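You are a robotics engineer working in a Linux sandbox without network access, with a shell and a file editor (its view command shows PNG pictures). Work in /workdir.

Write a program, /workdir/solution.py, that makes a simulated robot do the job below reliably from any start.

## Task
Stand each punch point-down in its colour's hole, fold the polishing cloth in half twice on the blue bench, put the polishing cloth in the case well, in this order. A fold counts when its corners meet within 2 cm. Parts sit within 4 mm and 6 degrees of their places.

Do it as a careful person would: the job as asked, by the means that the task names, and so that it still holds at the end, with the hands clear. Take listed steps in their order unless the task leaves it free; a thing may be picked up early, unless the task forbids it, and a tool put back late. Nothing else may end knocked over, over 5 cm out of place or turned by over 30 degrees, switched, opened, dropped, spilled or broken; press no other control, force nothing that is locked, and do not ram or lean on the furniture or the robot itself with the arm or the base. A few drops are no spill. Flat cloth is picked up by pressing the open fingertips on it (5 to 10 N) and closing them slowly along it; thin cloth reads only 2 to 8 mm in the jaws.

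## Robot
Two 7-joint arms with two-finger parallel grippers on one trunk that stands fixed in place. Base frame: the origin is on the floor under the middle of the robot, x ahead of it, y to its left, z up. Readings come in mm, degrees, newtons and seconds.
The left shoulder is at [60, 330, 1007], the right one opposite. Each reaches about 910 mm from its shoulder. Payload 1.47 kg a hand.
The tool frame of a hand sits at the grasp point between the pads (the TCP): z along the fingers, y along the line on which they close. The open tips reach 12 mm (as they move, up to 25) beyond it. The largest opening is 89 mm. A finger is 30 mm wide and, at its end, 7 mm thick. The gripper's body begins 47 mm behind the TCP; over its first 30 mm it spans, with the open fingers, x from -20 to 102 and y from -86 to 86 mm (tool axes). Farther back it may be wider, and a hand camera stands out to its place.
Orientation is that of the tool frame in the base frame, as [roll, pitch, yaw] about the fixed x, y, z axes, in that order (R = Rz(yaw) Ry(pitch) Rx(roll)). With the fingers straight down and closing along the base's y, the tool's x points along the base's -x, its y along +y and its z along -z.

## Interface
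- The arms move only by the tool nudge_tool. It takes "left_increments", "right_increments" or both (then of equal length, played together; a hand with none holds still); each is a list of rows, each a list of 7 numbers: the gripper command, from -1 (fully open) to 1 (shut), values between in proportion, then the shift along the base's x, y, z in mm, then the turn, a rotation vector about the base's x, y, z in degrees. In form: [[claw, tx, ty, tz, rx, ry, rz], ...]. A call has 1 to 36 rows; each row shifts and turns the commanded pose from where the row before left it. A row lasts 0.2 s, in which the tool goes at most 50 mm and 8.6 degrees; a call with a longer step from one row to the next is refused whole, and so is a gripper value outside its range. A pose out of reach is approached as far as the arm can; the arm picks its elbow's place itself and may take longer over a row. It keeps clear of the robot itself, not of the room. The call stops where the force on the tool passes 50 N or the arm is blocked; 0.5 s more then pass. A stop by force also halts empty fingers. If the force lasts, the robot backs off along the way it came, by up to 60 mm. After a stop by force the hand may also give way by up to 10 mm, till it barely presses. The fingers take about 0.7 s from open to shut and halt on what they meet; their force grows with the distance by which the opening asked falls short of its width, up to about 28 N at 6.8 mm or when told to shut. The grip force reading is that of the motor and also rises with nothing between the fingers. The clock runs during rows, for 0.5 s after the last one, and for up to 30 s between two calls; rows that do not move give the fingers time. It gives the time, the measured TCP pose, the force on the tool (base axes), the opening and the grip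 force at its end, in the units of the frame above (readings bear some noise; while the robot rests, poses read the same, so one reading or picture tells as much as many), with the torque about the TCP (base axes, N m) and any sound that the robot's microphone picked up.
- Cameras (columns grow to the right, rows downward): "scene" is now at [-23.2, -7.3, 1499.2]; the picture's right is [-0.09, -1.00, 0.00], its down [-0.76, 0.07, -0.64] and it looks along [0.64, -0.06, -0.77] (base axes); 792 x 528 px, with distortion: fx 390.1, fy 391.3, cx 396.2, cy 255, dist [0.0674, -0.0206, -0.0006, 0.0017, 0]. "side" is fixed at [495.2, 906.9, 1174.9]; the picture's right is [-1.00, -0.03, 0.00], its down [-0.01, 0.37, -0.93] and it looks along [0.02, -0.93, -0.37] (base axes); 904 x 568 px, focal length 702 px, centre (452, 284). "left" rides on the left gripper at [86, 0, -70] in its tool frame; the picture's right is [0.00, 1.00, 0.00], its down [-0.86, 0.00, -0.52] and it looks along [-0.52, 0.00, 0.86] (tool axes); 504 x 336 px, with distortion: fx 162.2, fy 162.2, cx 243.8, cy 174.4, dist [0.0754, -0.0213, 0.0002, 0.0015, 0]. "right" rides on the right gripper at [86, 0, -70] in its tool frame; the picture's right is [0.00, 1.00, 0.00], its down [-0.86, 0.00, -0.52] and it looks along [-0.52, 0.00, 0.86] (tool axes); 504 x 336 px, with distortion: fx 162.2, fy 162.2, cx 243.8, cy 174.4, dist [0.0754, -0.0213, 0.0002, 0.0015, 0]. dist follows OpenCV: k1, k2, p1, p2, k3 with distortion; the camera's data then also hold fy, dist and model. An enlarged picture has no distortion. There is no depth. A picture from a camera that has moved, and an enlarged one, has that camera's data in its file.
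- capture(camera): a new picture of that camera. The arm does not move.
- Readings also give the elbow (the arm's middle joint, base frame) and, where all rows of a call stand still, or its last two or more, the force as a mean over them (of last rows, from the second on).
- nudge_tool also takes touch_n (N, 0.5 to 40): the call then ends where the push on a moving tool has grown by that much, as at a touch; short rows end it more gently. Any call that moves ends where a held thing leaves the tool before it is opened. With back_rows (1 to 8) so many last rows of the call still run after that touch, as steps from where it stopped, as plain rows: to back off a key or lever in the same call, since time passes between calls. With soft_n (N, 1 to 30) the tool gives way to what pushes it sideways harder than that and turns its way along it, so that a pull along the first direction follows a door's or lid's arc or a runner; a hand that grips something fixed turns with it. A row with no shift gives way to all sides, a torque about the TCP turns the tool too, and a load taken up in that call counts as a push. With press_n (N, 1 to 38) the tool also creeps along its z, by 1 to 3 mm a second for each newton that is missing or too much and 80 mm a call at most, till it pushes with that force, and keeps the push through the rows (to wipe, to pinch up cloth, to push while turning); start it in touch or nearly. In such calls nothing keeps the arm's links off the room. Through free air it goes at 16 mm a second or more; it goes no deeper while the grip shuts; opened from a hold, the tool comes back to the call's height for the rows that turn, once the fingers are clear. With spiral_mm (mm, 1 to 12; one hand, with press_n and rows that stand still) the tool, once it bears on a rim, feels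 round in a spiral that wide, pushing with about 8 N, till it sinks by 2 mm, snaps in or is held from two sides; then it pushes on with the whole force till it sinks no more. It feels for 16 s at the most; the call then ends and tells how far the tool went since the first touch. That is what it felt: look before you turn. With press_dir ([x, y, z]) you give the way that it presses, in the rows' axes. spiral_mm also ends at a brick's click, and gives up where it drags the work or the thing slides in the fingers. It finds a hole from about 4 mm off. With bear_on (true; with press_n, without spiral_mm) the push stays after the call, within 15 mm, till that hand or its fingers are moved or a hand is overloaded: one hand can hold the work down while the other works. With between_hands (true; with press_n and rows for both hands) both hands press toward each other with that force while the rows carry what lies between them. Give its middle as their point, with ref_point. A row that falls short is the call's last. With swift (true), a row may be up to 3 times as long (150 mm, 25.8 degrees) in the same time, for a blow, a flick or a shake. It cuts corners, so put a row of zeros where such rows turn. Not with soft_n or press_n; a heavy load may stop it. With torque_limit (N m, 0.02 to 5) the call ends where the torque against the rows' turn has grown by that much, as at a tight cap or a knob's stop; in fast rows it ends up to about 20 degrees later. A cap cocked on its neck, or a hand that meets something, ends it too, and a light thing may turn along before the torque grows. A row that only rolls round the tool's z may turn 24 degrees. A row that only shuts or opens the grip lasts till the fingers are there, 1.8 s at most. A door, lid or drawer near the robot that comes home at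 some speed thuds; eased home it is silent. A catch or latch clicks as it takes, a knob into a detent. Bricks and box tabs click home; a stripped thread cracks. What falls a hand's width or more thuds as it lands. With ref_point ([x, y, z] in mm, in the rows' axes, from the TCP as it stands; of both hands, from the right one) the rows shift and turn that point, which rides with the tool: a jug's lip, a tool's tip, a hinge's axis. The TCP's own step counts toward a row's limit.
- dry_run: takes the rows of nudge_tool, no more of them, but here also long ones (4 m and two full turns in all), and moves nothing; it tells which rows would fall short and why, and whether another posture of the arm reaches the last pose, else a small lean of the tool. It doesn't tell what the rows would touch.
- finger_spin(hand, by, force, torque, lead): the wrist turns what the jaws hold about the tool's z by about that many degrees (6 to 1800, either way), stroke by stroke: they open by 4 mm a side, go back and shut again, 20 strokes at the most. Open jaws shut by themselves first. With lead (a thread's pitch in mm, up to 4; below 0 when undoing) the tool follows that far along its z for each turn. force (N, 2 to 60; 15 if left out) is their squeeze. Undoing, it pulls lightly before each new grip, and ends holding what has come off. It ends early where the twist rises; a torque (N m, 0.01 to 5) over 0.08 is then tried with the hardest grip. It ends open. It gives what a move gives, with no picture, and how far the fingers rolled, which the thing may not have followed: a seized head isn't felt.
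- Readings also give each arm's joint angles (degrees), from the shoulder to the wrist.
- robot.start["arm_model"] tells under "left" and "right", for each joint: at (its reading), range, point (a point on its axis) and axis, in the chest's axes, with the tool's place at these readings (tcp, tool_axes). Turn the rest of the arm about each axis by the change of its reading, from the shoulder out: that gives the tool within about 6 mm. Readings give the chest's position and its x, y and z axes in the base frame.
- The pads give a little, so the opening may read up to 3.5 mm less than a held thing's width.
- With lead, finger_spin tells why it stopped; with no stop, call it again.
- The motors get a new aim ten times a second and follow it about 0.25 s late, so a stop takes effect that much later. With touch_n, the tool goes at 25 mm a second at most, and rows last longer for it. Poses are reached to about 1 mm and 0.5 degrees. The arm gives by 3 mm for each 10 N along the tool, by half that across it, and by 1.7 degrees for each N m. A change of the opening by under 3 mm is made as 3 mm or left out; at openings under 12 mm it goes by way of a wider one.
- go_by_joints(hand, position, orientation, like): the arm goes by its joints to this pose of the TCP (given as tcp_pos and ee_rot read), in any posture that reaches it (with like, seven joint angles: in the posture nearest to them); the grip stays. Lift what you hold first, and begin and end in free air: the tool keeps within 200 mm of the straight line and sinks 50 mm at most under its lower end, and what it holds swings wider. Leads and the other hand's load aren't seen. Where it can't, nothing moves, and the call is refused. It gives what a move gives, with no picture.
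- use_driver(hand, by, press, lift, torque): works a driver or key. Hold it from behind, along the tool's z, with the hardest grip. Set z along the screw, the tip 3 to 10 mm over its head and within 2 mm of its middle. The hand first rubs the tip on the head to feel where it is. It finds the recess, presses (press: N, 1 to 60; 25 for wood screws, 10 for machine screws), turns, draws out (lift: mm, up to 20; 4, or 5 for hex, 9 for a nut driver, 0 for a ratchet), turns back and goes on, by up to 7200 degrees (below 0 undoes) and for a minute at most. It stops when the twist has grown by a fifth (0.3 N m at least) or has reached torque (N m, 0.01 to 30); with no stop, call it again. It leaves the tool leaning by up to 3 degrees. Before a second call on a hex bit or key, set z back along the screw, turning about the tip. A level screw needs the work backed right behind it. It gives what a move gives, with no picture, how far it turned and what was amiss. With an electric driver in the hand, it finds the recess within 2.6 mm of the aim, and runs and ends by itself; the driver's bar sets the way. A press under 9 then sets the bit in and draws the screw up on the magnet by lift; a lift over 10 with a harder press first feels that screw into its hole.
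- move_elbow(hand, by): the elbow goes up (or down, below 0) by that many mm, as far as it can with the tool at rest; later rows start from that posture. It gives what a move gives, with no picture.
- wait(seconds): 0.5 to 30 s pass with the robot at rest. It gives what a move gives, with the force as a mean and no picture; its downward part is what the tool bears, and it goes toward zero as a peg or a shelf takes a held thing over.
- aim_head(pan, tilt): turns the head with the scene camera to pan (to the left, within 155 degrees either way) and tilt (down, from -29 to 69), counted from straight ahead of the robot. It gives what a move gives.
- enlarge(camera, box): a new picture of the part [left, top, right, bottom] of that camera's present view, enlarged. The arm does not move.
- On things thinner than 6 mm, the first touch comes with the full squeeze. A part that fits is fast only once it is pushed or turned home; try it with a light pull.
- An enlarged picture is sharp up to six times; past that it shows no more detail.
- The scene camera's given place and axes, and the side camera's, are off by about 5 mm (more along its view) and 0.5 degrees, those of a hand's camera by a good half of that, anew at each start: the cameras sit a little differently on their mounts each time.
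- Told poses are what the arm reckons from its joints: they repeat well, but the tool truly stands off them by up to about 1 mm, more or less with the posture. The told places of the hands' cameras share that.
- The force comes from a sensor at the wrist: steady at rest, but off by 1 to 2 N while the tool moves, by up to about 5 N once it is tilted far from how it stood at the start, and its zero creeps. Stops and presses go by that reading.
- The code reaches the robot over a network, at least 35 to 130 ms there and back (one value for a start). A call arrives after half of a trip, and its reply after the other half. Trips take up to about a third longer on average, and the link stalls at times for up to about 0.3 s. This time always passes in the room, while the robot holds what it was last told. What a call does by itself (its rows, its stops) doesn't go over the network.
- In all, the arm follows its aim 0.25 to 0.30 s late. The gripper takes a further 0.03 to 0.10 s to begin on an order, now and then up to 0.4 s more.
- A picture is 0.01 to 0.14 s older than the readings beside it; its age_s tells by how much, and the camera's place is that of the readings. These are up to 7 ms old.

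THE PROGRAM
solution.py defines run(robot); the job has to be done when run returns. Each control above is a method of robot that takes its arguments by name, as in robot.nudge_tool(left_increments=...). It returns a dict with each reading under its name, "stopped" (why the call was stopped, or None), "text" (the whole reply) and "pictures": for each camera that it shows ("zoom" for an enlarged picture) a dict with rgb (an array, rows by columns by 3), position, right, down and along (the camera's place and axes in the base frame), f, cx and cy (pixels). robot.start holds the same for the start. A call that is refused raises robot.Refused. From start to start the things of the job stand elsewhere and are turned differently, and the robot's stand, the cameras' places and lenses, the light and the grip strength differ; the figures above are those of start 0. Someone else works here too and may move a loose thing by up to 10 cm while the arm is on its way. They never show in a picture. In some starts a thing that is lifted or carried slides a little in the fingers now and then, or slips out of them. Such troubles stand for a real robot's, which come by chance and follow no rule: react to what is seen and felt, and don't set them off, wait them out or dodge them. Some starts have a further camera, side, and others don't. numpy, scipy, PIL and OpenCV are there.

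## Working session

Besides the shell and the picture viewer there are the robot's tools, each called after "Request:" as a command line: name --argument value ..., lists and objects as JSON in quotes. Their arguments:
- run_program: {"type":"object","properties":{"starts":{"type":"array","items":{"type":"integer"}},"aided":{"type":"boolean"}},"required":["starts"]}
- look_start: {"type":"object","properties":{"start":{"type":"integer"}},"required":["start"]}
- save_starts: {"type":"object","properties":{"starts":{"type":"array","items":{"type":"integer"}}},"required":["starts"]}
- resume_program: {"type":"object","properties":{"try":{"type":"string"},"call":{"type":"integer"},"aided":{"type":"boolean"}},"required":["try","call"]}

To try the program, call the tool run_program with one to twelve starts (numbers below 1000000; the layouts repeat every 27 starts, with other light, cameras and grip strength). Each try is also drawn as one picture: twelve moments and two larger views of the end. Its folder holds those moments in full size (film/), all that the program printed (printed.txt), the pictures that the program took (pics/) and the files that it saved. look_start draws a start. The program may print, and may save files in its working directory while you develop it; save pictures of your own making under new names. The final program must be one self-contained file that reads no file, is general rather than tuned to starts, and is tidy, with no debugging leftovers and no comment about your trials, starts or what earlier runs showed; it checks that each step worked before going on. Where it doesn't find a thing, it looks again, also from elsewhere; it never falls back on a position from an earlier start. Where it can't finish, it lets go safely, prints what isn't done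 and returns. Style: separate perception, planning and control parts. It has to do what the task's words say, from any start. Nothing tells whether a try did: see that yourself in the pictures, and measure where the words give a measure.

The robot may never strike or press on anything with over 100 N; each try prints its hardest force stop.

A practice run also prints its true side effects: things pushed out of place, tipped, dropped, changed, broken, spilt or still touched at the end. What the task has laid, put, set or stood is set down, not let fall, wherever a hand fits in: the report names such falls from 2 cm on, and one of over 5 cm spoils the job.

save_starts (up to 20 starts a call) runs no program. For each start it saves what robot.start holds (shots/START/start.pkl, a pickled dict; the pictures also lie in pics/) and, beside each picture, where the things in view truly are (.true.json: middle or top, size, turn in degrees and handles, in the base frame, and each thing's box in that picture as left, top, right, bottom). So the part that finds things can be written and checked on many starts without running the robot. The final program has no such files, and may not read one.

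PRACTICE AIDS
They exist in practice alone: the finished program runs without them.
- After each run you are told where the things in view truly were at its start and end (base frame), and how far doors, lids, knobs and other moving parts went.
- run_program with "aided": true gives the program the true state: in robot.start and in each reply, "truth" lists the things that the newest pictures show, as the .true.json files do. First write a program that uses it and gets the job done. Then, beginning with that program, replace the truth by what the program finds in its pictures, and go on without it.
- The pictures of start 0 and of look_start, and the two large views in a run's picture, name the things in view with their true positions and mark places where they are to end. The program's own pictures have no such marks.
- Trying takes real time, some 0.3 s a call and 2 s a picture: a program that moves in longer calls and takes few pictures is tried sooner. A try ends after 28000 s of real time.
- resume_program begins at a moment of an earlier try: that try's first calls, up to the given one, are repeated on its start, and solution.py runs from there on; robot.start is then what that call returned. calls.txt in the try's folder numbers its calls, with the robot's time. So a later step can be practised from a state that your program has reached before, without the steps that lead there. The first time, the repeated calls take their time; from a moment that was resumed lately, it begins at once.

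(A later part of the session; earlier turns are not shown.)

Request:
run_program --starts '[56,58,63]' --aided true

```text
start 56: the program ran to its end; ended at 698 s after 415 calls; force stops 1, the hardest at 50 N; side effects: none; picture: runs/056_start56/film.png
truly, at the start (base frame, mm): gift case middle [633.0, -26.0, 771.0], turned 60.0 degrees; white grip punch middle [584.0, -312.0, 802.0], turned -90.0 degrees; yellow grip punch middle [460.0, -312.0, 804.0], turned -90.0 degrees; orange grip punch middle [646.0, -312.0, 806.0], turned -90.0 degrees; red grip punch middle [522.0, -312.0, 808.0], turned -90.0 degrees; pink grip punch middle [677.0, -312.0, 810.0], turned -90.0 degrees; purple grip punch middle [429.0, -311.0, 812.0], turned -90.0 degrees; blue grip punch middle [553.0, -312.0, 814.0], turned -90.0 degrees; green grip punch middle [615.0, -312.0, 816.0], turned -90.0 degrees; black grip punch middle [491.0, -312.0, 818.0], turned -90.0 degrees; polishing cloth middle [595.0, 313.0, 755.0], its own corners [[589.0, 381.0, 743.0], [674.0, 358.0, 743.0], [694.0, 243.0, 741.0], [455.0, 274.0, 741.0]], 39% lying open; blue bench top [755.0, 100.0, 740.0], turned -90.0 degrees; case well top [649.0, -36.0, 746.0], turned 60.0 degrees; tempering block middle [553.0, -312.0, 771.0], turned 0.0 degrees
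truly, at the end (base frame, mm): gift case middle [637.0, -21.0, 771.0], turned 60.0 degrees; white grip punch middle [519.0, -99.0, 769.0], turned -23.0 degrees; yellow grip punch middle [524.0, -28.0, 804.0], turned -45.0 degrees; orange grip punch middle [540.0, -1.0, 806.0], turned -45.0 degrees; red grip punch middle [555.0, 26.0, 808.0], turned -46.0 degrees; pink grip punch middle [571.0, 53.0, 810.0], turned -45.0 degrees; purple grip punch middle [567.0, -35.0, 752.0], turned -23.0 degrees; blue grip punch middle [482.0, -524.0, 746.0], turned -43.0 degrees; green grip punch middle [617.0, 134.0, 816.0], turned -43.0 degrees; black grip punch middle [461.0, -509.0, 746.0], turned 150.0 degrees; polishing cloth middle [595.0, 313.0, 755.0], its own corners [[589.0, 381.0, 743.0], [674.0, 358.0, 743.0], [694.0, 243.0, 741.0], [455.0, 274.0, 741.0]], 39% lying open; blue bench top [755.0, 100.0, 740.0], turned -90.0 degrees; case well top [653.0, -30.0, 746.0], turned 60.0 degrees; tempering block middle [553.0, -313.0, 771.0], turned 0.0 degrees
 [510.1, -493.4, 752.0, 226.9, 0.1]
#278 476 lies [true [485.0, -522.0, 746.0] tilt 90] blue [528.6, -473.7, 752.0] [-6.8, -7.3, 0.0] False
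#281 485  take [-1.2, -1.4, 2.4] [0.0, -0.1, 0.4]
#283 489  took 11.8
#283 489  fetch right Hold(pitch=131.9, offset=39.6, depth=0, inset=-33.2)
RESCUE FAILED the blue punch has fallen and could not be stood up {'name': 'blue grip punch', 'centre': [482.0, -524.0, 746.0], 'size': [12.0, 12.0, 136.0], 'yaw': -43.0, 'tilt': 90, 'foot_top_z': [738.0, 753.0]}
#289 498 rack [554.7, -314.2] -0.2 6
#295 510 DROP purple 6 12
#297 513 rack [555.1, -315.0] -0.6 5
#299 516 case [564.8, 45.1] 60.0
#303 526 holes 3 {}
#305 529  spots 0.84 0.55 0.45
#311 536 fallen 0.84 [581.7, -9.1, 757.0, 240.5, -1.1]
#311 536 lies [true [563.0, -39.0, 752.0] tilt 90] purple [595.0, 14.3, 757.5] [-4.9, -8.7, -0.2] True
RESCUE FAILED the purple punch has fallen where no hand can get at it {'name': 'purple grip punch', 'centre': [563.0, -39.0, 752.0], 'size': [12.0, 12.0, 132.0], 'yaw': -29.0, 'tilt': 90, 'foot_top_z': [744.0, 760.0]}
#313 540 rack [555.1, -315.1] -0.5 5
#367 629 DROP white 5 8
#369 632 rack [554.7, -315.5] -0.5 0
#371 635 case [564.9, 45.1] 60.1
#375 644 holes 8 {}
#377 647  spots 0.82 0.53 0.49
#383 654 fallen 0.80 [524.7, -85.1, 763.6, 241.0, 18.0]
#383 654 lies [true [513.0, -107.0, 770.0] tilt 110] white [537.2, -62.6, 755.2] [-4.6, -8.3, 3.1] False
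STOPPED 385 659.9 stopped in row 1 (right hand): the force on the tool passed its limit at 50 N (the readings are from after the stop); the commanded pose is now the me
#386 661  take [-6.5, -8.5, 12.9] [-0.3, -0.4, 0.0]
#387 664  took 20.5
#387 664  fetch right None
#389 666  spots 0.79 0.60 0.45
#395 672 fallen 0.78 [527.6, -82.3, 764.5, 240.6, 16.3]
#395 672 lies [true [515.0, -104.0, 769.0] tilt 110] white [540.3, -59.7, 756.9] [-4.7, -8.4, 2.8] False
#398 678  take [-5.1, -9.1, 11.5] [0.0, -0.3, 0.0]
#399 681  took 20.5
#399 681  fetch right None
#401 682  spots 0.72 0.63 0.46
#407 689 fallen 0.62 [529.5, -81.0, 759.9, 55.0, -39.3]
#413 694 fallen 0.67 [562.9, -43.5, 755.2, 241.2, 0.4]
#413 694 lies [true [519.0, -99.0, 769.0] tilt 109] white [575.9, -19.8, 755.0] [-4.8, -8.8, 0.1] False
RESCUE FAILED the white punch has fallen where no hand can get at it {'name': 'white grip punch', 'centre': [519.0, -99.0, 769.0], 'size': [12.0, 12.0, 112.0], 'yaw': -23.0, 'tilt': 109, 'foot_top_z': [743.0, 794.0]}
#415 698 rack [554.6, -314.5] -0.2 0
FAILED end
sim 698.1 real 1176 calls 415

start 58: the program ran to its end; ended at 736 s after 445 calls; force stops 0; side effects: none; picture: runs/056_start58/film.png
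truly, at the start (base frame, mm): gift case middle [707.0, -45.0, 771.0], turned 172.0 degrees; white grip punch middle [610.0, -322.0, 802.0], turned -90.0 degrees; yellow grip punch middle [486.0, -323.0, 804.0], turned -90.0 degrees; orange grip punch middle [672.0, -322.0, 806.0], turned -90.0 degrees; red grip punch middle [548.0, -323.0, 808.0], turned -90.0 degrees; pink grip punch middle [703.0, -322.0, 810.0], turned -90.0 degrees; purple grip punch middle [455.0, -323.0, 812.0], turned -90.0 degrees; blue grip punch middle [579.0, -322.0, 814.0], turned -90.0 degrees; green grip punch middle [641.0, -322.0, 816.0], turned -90.0 degrees; black grip punch middle [517.0, -323.0, 818.0], turned -90.0 degrees; polishing cloth middle [552.0, 258.0, 757.0], its own corners [[582.0, 327.0, 741.0], [636.0, 254.0, 741.0], [591.0, 130.0, 741.0], [428.0, 316.0, 741.0]], 39% lying open; blue bench top [755.0, 100.0, 740.0], turned -90.0 degrees; case well top [710.0, -27.0, 746.0], turned 172.0 degrees
truly, at the end (base frame, mm): gift case middle [707.0, -45.0, 771.0], turned 172.0 degrees; white grip punch middle [817.0, -155.0, 802.0], turned 165.0 degrees; yellow grip punch middle [786.0, -151.0, 804.0], turned -98.0 degrees; orange grip punch middle [755.0, -147.0, 806.0], turned 129.0 degrees; red grip punch middle [725.0, -142.0, 808.0], turned -90.0 degrees; pink grip punch middle [694.0, -138.0, 810.0], turned -81.0 degrees; purple grip punch middle [573.0, -170.0, 746.0], turned 52.0 degrees; blue grip punch middle [633.0, -129.0, 814.0], turned -76.0 degrees; green grip punch middle [602.0, -125.0, 816.0], turned -75.0 degrees; black grip punch middle [572.0, -121.0, 818.0], turned -102.0 degrees; polishing cloth middle [552.0, 258.0, 757.0], its own corners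 [[582.0, 327.0, 741.0], [636.0, 254.0, 741.0], [591.0, 130.0, 741.0], [428.0, 316.0, 741.0]], 39% lying open; blue bench top [755.0, 100.0, 740.0], turned -90.0 degrees; case well top [710.0, -26.0, 746.0], turned 172.0 degrees; tempering block middle [579.0, -322.0, 771.0], turned 0.0 degrees
8, -226.9, 797.7, 125.8, -14.6]
#260 404  spots 0.60 0.51 0.39
#266 412 fallen 0.59 [659.6, -132.2, 804.5, 352.0, 0.1]
#268 415  spots 0.49 0.38 0.35
#270 420  spots 0.42 0.43 0.38
#274 428  spots 0.36 0.31 0.23
#276 433  spots 0.34 0.36 0.34
#278 438  spots 0.39 0.40 0.34
#280 442  spots 0.33 0.39 0.31
RESCUE FAILED the purple punch has fallen and is nowhere to be seen {'name': 'purple grip punch', 'centre': [597.0, -205.0, 806.0], 'size': [12.0, 12.0, 132.0], 'yaw': -135.0, 'tilt': 0, 'foot_top_z': [740.0, 872.0]}
#284 453 rack [579.2, -321.7] 0.1 5
#314 503 DROP orange 3 6
#316 507 rack [579.2, -321.4] 0.0 2
#318 511 case [694.6, -138.2] 171.9
#322 519 holes 6 {}
#324 523  spots 0.80 0.47 0.17
#330 531 fallen 0.84 [657.4, -253.0, 749.1, 331.4, -2.3]
#330 531 lies [true [686.0, -269.0, 746.0] tilt 90] orange [633.7, -240.0, 750.2] [8.8, -4.8, -0.4] True
#331 531  stand Hold(pitch=68.0, offset=25.9, depth=0, inset=11.9) [703.2, -321.4] 60.8 6.0
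#334 542  take [-1.0, 0.2, 1.4] [-0.1, 0.0, -0.2]
#336 546  took 12.0
#337 551  upright [true [704.0, -321.0, 875.0] tilt 1] orange
#339 555  tap 0 50.2 [0.8, 0.0, -0.6]
#343 560 rack [579.0, -321.8] -0.0 3
#373 609 DROP white 3 9
#375 613 rack [579.4, -322.3] 0.1 0
#377 616 case [694.0, -137.7] 171.8
#381 625 holes 8 {}
#383 629  spots 0.82 0.66 0.60
#389 637 fallen 0.82 [820.7, -221.3, 747.4, 199.7, 0.8]
#389 637 lies [true [792.0, -231.0, 746.0] tilt 90] white [846.1, -212.2, 747.0] [-9.4, -3.4, 0.1] True
#392 643  take [-2.9, 0.6, 1.8] [-0.5, 0.0, 1.0]
#394 647  took 11.7
#394 647  fetch right Hold(pitch=119.7, offset=39.6, depth=0, inset=-24.5)
#400 658  spots 0.85 0.60 0.69
#406 665 fallen 0.82 [502.7, -509.6, 746.3, 225.8, -1.6]
#406 665 lies [true [483.0, -530.0, 746.0] tilt 90] white [521.5, -490.2, 747.0] [-7.0, -7.2, -0.3] True
#407 665  stand Hold(pitch=82.0, offset=27.7, depth=0, inset=7.9) [672.4, -322.1] 60.7 6.0
#410 674  take [-0.0, -0.2, 0.3] [0.5, 0.1, 0.4]
#412 677  took 0.0
#414 680  spots 0.84 0.69 0.59
#420 687 fallen 0.83 [508.4, -517.8, 746.7, 223.6, -0.3]
#420 687 lies [true [487.0, -539.0, 746.0] tilt 90] white [527.9, -499.2, 746.9] [-7.2, -6.9, -0.1] True
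#421 687  stand Hold(pitch=82.0, offset=27.7, depth=0, inset=7.9) [672.4, -322.1] 60.7 6.0
#424 697  take [0.8, -0.1, 0.4] [0.3, 0.2, 1.9]
#426 700  took 12.0
#427 704  upright [true [673.0, -322.0, 869.0] tilt 0] white
#429 708  tap 0 50.5 [0.2, -0.1, -0.4]
#433 715 rack [579.1, -321.4] -0.1 1
FAILED end
sim 736.3 real 1288 calls 445

start 63: the program ran to its end; ended at 647 s after 394 calls; force stops 1, the hardest at 50 N; side effects: none; picture: runs/056_start63/film.png
truly, at the start (base frame, mm): gift case middle [708.0, -91.0, 771.0], turned 104.0 degrees; white grip punch middle [627.0, -393.0, 802.0], turned -100.0 degrees; yellow grip punch middle [505.0, -373.0, 804.0], turned -100.0 degrees; orange grip punch middle [688.0, -403.0, 806.0], turned -100.0 degrees; red grip punch middle [566.0, -383.0, 808.0], turned -100.0 degrees; pink grip punch middle [719.0, -408.0, 810.0], turned -100.0 degrees; purple grip punch middle [474.0, -367.0, 812.0], turned -100.0 degrees; blue grip punch middle [597.0, -388.0, 814.0], turned -100.0 degrees; green grip punch middle [658.0, -398.0, 816.0], turned -100.0 degrees; black grip punch middle [536.0, -378.0, 818.0], turned -100.0 degrees; polishing cloth middle [548.0, 296.0, 756.0], its own corners [[582.0, 341.0, 744.0], [643.0, 271.0, 745.0], [597.0, 206.0, 741.0], [403.0, 345.0, 741.0]], 39% lying open; blue bench top [805.0, 50.0, 740.0], turned -90.0 degrees; case well top [727.0, -86.0, 746.0], turned 104.0 degrees
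truly, at the end (base frame, mm): gift case middle [708.0, -91.0, 771.0], turned 104.0 degrees; white grip punch middle [648.0, -234.0, 802.0], turned 137.0 degrees; yellow grip punch middle [640.0, -204.0, 804.0], turned -151.0 degrees; orange grip punch middle [633.0, -174.0, 806.0], turned -41.0 degrees; red grip punch middle [625.0, -144.0, 808.0], turned 154.0 degrees; pink grip punch middle [617.0, -114.0, 810.0], turned -1.0 degrees; purple grip punch middle [610.0, -84.0, 812.0], turned -1.0 degrees; blue grip punch middle [602.0, -54.0, 814.0], turned -1.0 degrees; green grip punch middle [595.0, -24.0, 816.0], turned -1.0 degrees; black grip punch middle [587.0, 7.0, 818.0], turned 150.0 degrees; polishing cloth middle [548.0, 296.0, 756.0], its own corners [[582.0, 341.0, 744.0], [643.0, 271.0, 745.0], [597.0, 206.0, 741.0], [403.0, 345.0, 741.0]], 39% lying open; blue bench top [805.0, 50.0, 740.0], turned -90.0 degrees; case well top [727.0, -86.0, 746.0], turned 104.0 degrees
6.0] tilt 0] red
#206 333  tap 0 50.0 [-0.4, -1.5, -5.4]
#210 342 rack [596.3, -388.0] -9.5 4
#228 372 DROP orange 6 13
#230 373 rack [596.1, -388.5] -9.6 2
#232 376 case [617.4, -114.1] 104.3
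#236 387 holes 6 {}
#238 389  spots 0.80 0.13 0.28
#244 395 fallen 0.83 [594.4, -297.9, 749.1, 308.2, -1.9]
#244 395 lies [true [615.0, -323.0, 746.0] tilt 90] orange [577.7, -276.7, 750.0] [6.2, -7.9, -0.3] True
#245 395  stand Hold(pitch=82.0, offset=27.7, depth=0, inset=7.9) [565.5, -383.3] -81.0 6.0
#248 405  take [0.4, 0.2, 0.5] [-0.1, 0.8, -0.4]
#250 408  took 12.0
#251 416  upright [true [564.0, -383.0, 873.0] tilt 0] orange
#253 419  tap 0 49.3 [0.0, -1.1, -4.7]
#257 427 rack [596.2, -387.7] -9.7 3
#287 473 DROP white 1 7
#289 477 rack [596.2, -387.7] -9.6 0
#291 480 case [617.5, -114.2] 104.3
#295 491 holes 8 {}
#297 493  spots 0.78 0.62 0.53
#303 500 fallen 0.76 [614.4, -280.7, 748.6, 284.7, -1.0]
#303 500 lies [true [622.0, -308.0, 746.0] tilt 90] white [607.5, -254.6, 749.1] [2.5, -9.7, -0.2] True
#306 508  take [0.3, 0.6, -0.5] [-0.1, 0.3, 1.9]
#308 511  took 11.6
#308 511  fetch right Hold(pitch=-89.6, offset=-59.6, depth=0, inset=6.4)
#314 522  spots 0.74 0.70 0.53
#320 529 fallen 0.31 [240.8, -708.7, 839.8, 182.3, -24.1]
#326 535 fallen 0.68 [531.3, -506.2, 751.7, 224.8, -33.2]
#326 535 lies [true [514.0, -523.0, 746.0] tilt 90] white [547.3, -490.2, 766.5] [-5.9, -5.9, -5.5] False
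#329 544  take [1.0, 0.4, 1.5] [0.8, -0.3, -0.9]
#331 548  took 11.6
#331 548  fetch right Hold(pitch=-27.0, offset=-12.5, depth=0, inset=29.1)
STOPPED 332 550.7 stopped in row 9 (right hand): the force on the tool passed its limit at 50 N (the readings are from after the stop); the commanded pose is now the me
#337 559  spots 0.73 0.61 0.70
#343 567 fallen 0.26 [227.3, -714.1, 750.6, 10.2, 30.4]
#349 571 fallen 0.32 [262.5, -705.5, 832.5, 378.8, 45.8]
#355 576 fallen 0.31 [224.7, -666.9, 825.5, 429.5, -34.8]
#357 580  spots 0.85 0.73 0.61
#363 588 fallen 0.83 [511.5, -533.0, 746.9, 225.9, -0.7]
#363 588 lies [true [491.0, -553.0, 746.0] tilt 90] white [530.3, -513.6, 747.3] [-7.0, -7.2, -0.1] True
#364 588  stand Hold(pitch=82.0, offset=27.7, depth=0, inset=7.9) [657.3, -398.0] 53.5 6.0
#367 597  take [0.3, 0.2, 0.1] [0.3, 0.4, -0.4]
#369 600  took 11.6
#370 604  upright [true [658.0, -397.0, 870.0] tilt 0] white
#372 608  tap 0 49.9 [-2.3, -0.7, 0.2]
#376 614 rack [596.3, -384.4] -9.8 1
#390 636 case [617.1, -114.6] 104.3
#392 642 holes 9 {}
sim 647.4 real 1126 calls 394
```

```bash
cd /workdir; ls; wc -l src/*.py; ls dev; ls -d */ | head -80
```

```text
__pycache__
build.sh
dev
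pics
runs
shots
solution.py
src
src_027
src_030
src_031
src_053
start0
v
  163 src/10_geometry.py
  119 src/20_camera.py
  194 src/25_case_seen.py
   80 src/27_fallen_seen.py
  125 src/30_cloth_seen.py
   62 src/50_plan_reach.py
   75 src/52_plan_punch.py
   92 src/53_plan_rescue.py
  203 src/54_plan_cloth.py
  143 src/60_rig.py
  194 src/62_bench.py
  104 src/68_rescue.py
  139 src/70_punches.py
  102 src/72_handling.py
  138 src/74_cloth.py
   14 src/90_run.py
 1947 total
all.py
base.py
c2.py
c3.py
c4.py
c5.py
c6.py
c7.py
c8.py
c9.py
ch.py
cl.py
d1.py
d2.py
e1.py
e10.py
e11.py
e12.py
e2.py
e3.py
e4.py
e5.py
e6.py
e7.py
e8.py
e9.py
ed.py
f1.py
f2.py
f3.py
head.py
k1.py
lib.py
m.py
p1.py
p2.py
r1.py
r2.py
r3.py
r4.py
r5.py
r6.py
r7.py
show.py
stowpics.py
t_case.py
t_corner.py
t_plan.py
t_rack.py
t_scene.py
vis.py
__pycache__/
dev/
pics/
runs/
shots/
src/
src_027/
src_030/
src_031/
src_053/
start0/
v/
```

```bash
cd /workdir; cat src/00*.py src/10*.py src/20*.py
```

```text
"""Punches into their holes, then the polishing cloth folded twice and laid in the case well.

Units are mm, degrees and newtons; places are in the robot's base frame.
The file has four parts: geometry, perception, planning and control.
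"""
from collections import namedtuple
from copy import copy
from itertools import combinations, product

import cv2
import numpy as np
from scipy import ndimage, optimize
from scipy.sparse.csgraph import dijkstra
from scipy.spatial.transform import Rotation

LEFT, RIGHT = "left", "right"
SHOULDER = {LEFT: np.array([60.0, 330.0, 1007.0]), RIGHT: np.array([60.0, -330.0, 1007.0])}
OPEN = 89.0                 # widest opening of the jaws
TIP = 25.0                  # the shut fingertips stand this far beyond the TCP
CAMERA_IN_TOOL = np.array([86.0, 0.0, -70.0])
CAMERA_AXIS = np.array([-0.517, 0.0, 0.856])
DOWN = [0.0, 0.0, -1.0]

BENCH_Z = 740.0
CLOTH_SIDE = 295.0

COLOURS = ("white", "yellow", "orange", "red", "pink", "purple", "blue", "green", "black")
PUNCH_LENGTH = {colour: 112.0 + 4 * i for i, colour in enumerate(COLOURS)}
PUNCH_RADIUS = 6.0
PIN_RADIUS = {colour: 1.0 + 0.5 * i for i, colour in enumerate(COLOURS)}
HEAD_RADIUS = 4.9           # of the flat on the head
SLEEVE = (9.0, 45.0)        # the coloured grip runs between these distances from the head
PITCH = 31.0                # spacing of the holes, in the case and in the rack
HOLE_TOP = BENCH_Z + 62
HOLE_FLOOR = BENCH_Z + 6    # also the floor of the case well
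WELL_RIM = BENCH_Z + 32


# ----------------------------------------------------------------------------------------------
# Geometry
# ----------------------------------------------------------------------------------------------

Pose = namedtuple("Pose", "p R")


def unit(angle):
    return np.array([np.cos(np.radians(angle)), np.sin(np.radians(angle))])


def bearing(v):
    return float(np.degrees(np.arctan2(v[1], v[0])))


def wrap(angle, period=360.0):
    return (angle + period / 2) % period - period / 2


def nearest(angle, to, period):
    """The angle, changed by whole periods so that it lies closest to `to`."""
    return to + wrap(angle - to, period)


def length(v):
    return float(np.linalg.norm(v))


def at_height(xy, z):
    xy = np.asarray(xy, float)[..., :2]
    return np.concatenate([xy, np.broadcast_to(z, xy.shape[:-1])[..., None]], -1)


def circle(centre, radius, z, count=8):
    return at_height(np.asarray(centre)[:2] + radius * unit(np.arange(count) * 360 / count).T, z)


def turn(axis, angle):
    return Rotation.from_euler(axis, angle, degrees=True).as_matrix()


def pointing_down(yaw, pitch=0.0, roll=0.0):
    """Tool axes with the camera side toward `yaw`; the fingers lean toward that side by `pitch`
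    and toward yaw + 90 by `roll`."""
    return turn("z", yaw) @ turn("x", roll) @ turn("y", -pitch) @ np.diag([1.0, -1.0, -1.0])


def yaw_of(R):
    return float(np.degrees(np.arctan2(R[0, 1], -R[1, 1])))


def lean_of(R):
    return float(np.degrees(np.arccos(np.clip(-R[2, 2], -1, 1))))


def azimuth(hand, point):
    return bearing(np.asarray(point)[:2] - SHOULDER[hand][:2])


def tip_pose(xy, height, R):
    """The pose that puts the shut fingertips at xy, `height` above the bench."""
    return Pose(at_height(xy, BENCH_Z + height) - TIP * R[:, 2], R)


def tip_of(pose):
    return pose.p + TIP * pose.R[:, 2]


def backed(pose, by):
    """The pose, drawn back along the fingers."""
    return Pose(pose.p - by * pose.R[:, 2], pose.R)


def tip_reach(opening):
    """How far the fingertips stand beyond the TCP at this opening; they swing on 55 mm links."""
    return np.sqrt(55.0 ** 2 - (opening / 2 - 9.0) ** 2) - 30.0


class Case:
    """The gift case. Its own x runs along the holes from white to black; the well lies toward -y."""

    HALF_LENGTH, BAR_HALF_WIDTH, WELL_MIDDLE, WELL_FRONT, WALL = 148.0, 22.0, -113.0, -210.0, 7.0
    RING = (7.7, 12.6)

    def __init__(self, middle, angle):
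        self.middle, self.angle = np.asarray(middle, float), float(angle)
        self.axes = np.array([unit(angle), unit(angle + 90)])

    def place(self, local):
        return self.middle + np.asarray(local, float) @ self.axes

    def local(self, xy):
        return (np.asarray(xy, float)[..., :2] - self.middle) @ self.axes.T

    def hole(self, colour):
        return self.place([(COLOURS.index(colour) - 4) * PITCH, 0])

    @property
    def well(self):
        return self.place([0, self.WELL_MIDDLE])

    @property
    def corners(self):
        x, back, front = self.HALF_LENGTH, self.BAR_HALF_WIDTH, self.WELL_FRONT
        return self.place([[x, back], [-x, back], [-x, front], [x, front]])

    @property
    def bar(self):
        """Corners of the raised bar that has the holes."""
        return self.place(np.array([[1, 1], [-1, 1], [-1, -1], [1, -1]]) * [self.HALF_LENGTH, self.BAR_HALF_WIDTH])

    @property
    def left_end(self):
        return float(self.corners[:, 1].max())


def head_height(colour):
    """Height of the head of a punch that stands in a hole."""
    return HOLE_FLOOR + PUNCH_LENGTH[colour]


def row_holes(middle, angle):
    return middle + np.outer(np.arange(-4, 5) * PITCH, unit(angle))


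# ----------------------------------------------------------------------------------------------
# Perception: pictures in, places out
# ----------------------------------------------------------------------------------------------

class Picture:
    """A picture with its camera."""

    def __init__(self, data):
        self.rgb = np.asarray(data["rgb"], np.float32)
        self.position = np.array(data["position"], float)
        self.axes = np.array([data["right"], data["down"], data["along"]], float)
        self.focal = np.array([data["f"], data.get("fy") or data["f"]], float)
        self.centre = np.array([data["cx"], data["cy"]], float)
        self.dist = data.get("dist")
        self.size = np.array(self.rgb.shape[1::-1])

    def project(self, points):
        local = (np.asarray(points, float) - self.position) @ self.axes.T
        depth = np.maximum(local[..., 2], 1e-3)
        x, y = local[..., 0] / depth, local[..., 1] / depth
        if self.dist is not None:
            k1, k2, p1, p2, k3 = self.dist
            r = np.minimum(x * x + y * y, 4.0)
            gain = 1 + k1 * r + k2 * r ** 2 + k3 * r ** 3
            x, y = (x * gain + 2 * p1 * x * y + p2 * (r + 2 * x * x),
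                    y * gain + p1 * (r + 2 * y * y) + 2 * p2 * x * y)
        return np.stack([x, y], -1) * self.focal + self.centre

    def meet(self, seen_at, other):
        """Where the rays to these points end on their level if the camera truly stands like `other`."""
        rays = (seen_at - self.position) @ self.axes.T @ other.axes
        return other.position + rays * ((seen_at[..., 2] - other.position[2]) / rays[..., 2])[..., None]

    def frame(self, points):
        """The smallest box of the picture's shape that holds the points."""
        uv = self.project(points)
        low, high = uv.min(0), uv.max(0)
        half = self.size / 2 * np.clip(((high - low) / self.size).max(), 1 / 6, 1)
        middle = np.clip((low + high) / 2, half, self.size - half)
        return [*(middle - half), *(middle + half)]

    def shifted(self, error):
        """The same picture, its camera moved (mm) and turned (degrees) along its own axes."""
        other = copy(self)
        other.position = self.position + error[:3] @ self.axes
        other.axes = self.axes @ Rotation.from_rotvec(error[3:] @ self.axes, degrees=True).as_matrix().T
        return other

    def sample(self, points):
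        """Colours at a grid of points in space; black outside the picture."""
        uv = np.clip(self.project(points), -9, 9999).astype(np.float32)
        return cv2.remap(self.rgb, uv[..., 0], uv[..., 1], cv2.INTER_LINEAR)


class TopView:
    """A picture redrawn on a level plane: rows run along x, columns along y."""

    def __init__(self, picture, centre, half, z, cell=1.0):
        count = int(2 * half / cell)
        self.cell = cell
        self.origin = np.asarray(centre, float)[:2] - (count - 1) * cell / 2
        self.xy = self.origin + cell * np.stack(np.indices((count, count)), -1)
        self.rgb = picture.sample(at_height(self.xy, z))

    def inside(self, points):
        """Mask of the convex patch that the points span."""
        cells = np.int32(np.round((points - self.origin) / self.cell))[:, ::-1]
        return cv2.fillConvexPoly(np.zeros(self.rgb.shape[:2], np.uint8), cv2.convexHull(cells.copy()), 1) > 0

    def contour(self, mask):
        """Counter-clockwise outline of the largest patch in the mask, or None."""
        found, _ = cv2.findContours(mask.astype(np.uint8), cv2.RETR_EXTERNAL, cv2.CHAIN_APPROX_NONE)
        if not found:
            return None
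        points = self.origin + self.cell * max(found, key=cv2.contourArea)[:, 0, ::-1]
        return points if cv2.contourArea(points.astype(np.float32), True) > 0 else points[::-1]


def best_match(view, image, pattern, angles, measure=cv2.TM_CCOEFF_NORMED, within=np.inf):
    """(likeness, middle, angle) of the place where an image drawn on the view looks most like the pattern,
    no farther from the view's middle than `within`."""
    count = len(image)
    offsets = np.indices(count + 1 - np.array(pattern.shape[:2])) - (count - np.array(pattern.shape[:2]))[:, None, None] / 2
    allowed = np.uint8(view.cell * np.hypot(*offsets) <= within)
    best = (-np.inf, None, None)
    for angle in angles:
        spin = cv2.getRotationMatrix2D(((count - 1) / 2,) * 2, float(angle), 1.0)
        turned = cv2.warpAffine(image, spin, (count, count), flags=cv2.WARP_INVERSE_MAP | cv2.INTER_LINEAR)
        _, likeness, _, corner = cv2.minMaxLoc(cv2.matchTemplate(turned, pattern, measure), allowed)
        if likeness > best[0]:
            column, row = spin @ [corner[0] + (pattern.shape[1] - 1) / 2, corner[1] + (pattern.shape[0] - 1) / 2, 1]
            best = (likeness, view.origin + view.cell * np.array([row, column]), float(angle))
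    return best


def pattern_grid(half_length, half_width, cell):
    rows, columns = (np.arange(-int(half / cell), int(half / cell) + 1) * cell for half in (half_length, half_width))
    return np.stack(np.meshgrid(rows, columns, indexing="ij"), -1)


def oblong_pattern(half_size, margin, cell):
    grid = np.abs(pattern_grid(*(half_size + margin), cell))
    return np.clip((half_size - grid) / cell + 0.5, 0, 1).prod(-1).astype(np.float32)


def edge_strength(picture, points, normals):
    """0 to 1 for each set of points: how plainly the colour changes across them."""
    inside, outside = (np.sqrt(picture.sample(points + side * normals) + 12) for side in (-1, 1))
    return np.tanh(np.linalg.norm(inside - outside, axis=-1) / 2).mean(-1)


def snap(picture, points, normals, reach):
    """(strength, shift): the level shift, within reach, that lays a model's edges on the picture's."""
    shift = np.zeros(3)
    for half, step in ((reach, 0.5), (0.6, 0.1)):
        shifts = shift + at_height(pattern_grid(half, half, step).reshape(-1, 2), 0)
        strength = edge_strength(picture, points + shifts[:, None], normals)
        shift = shifts[np.argmax(strength)]
    return float(strength.max()), shift[:2]cat: 'src/00*.py': No such file or directory
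```

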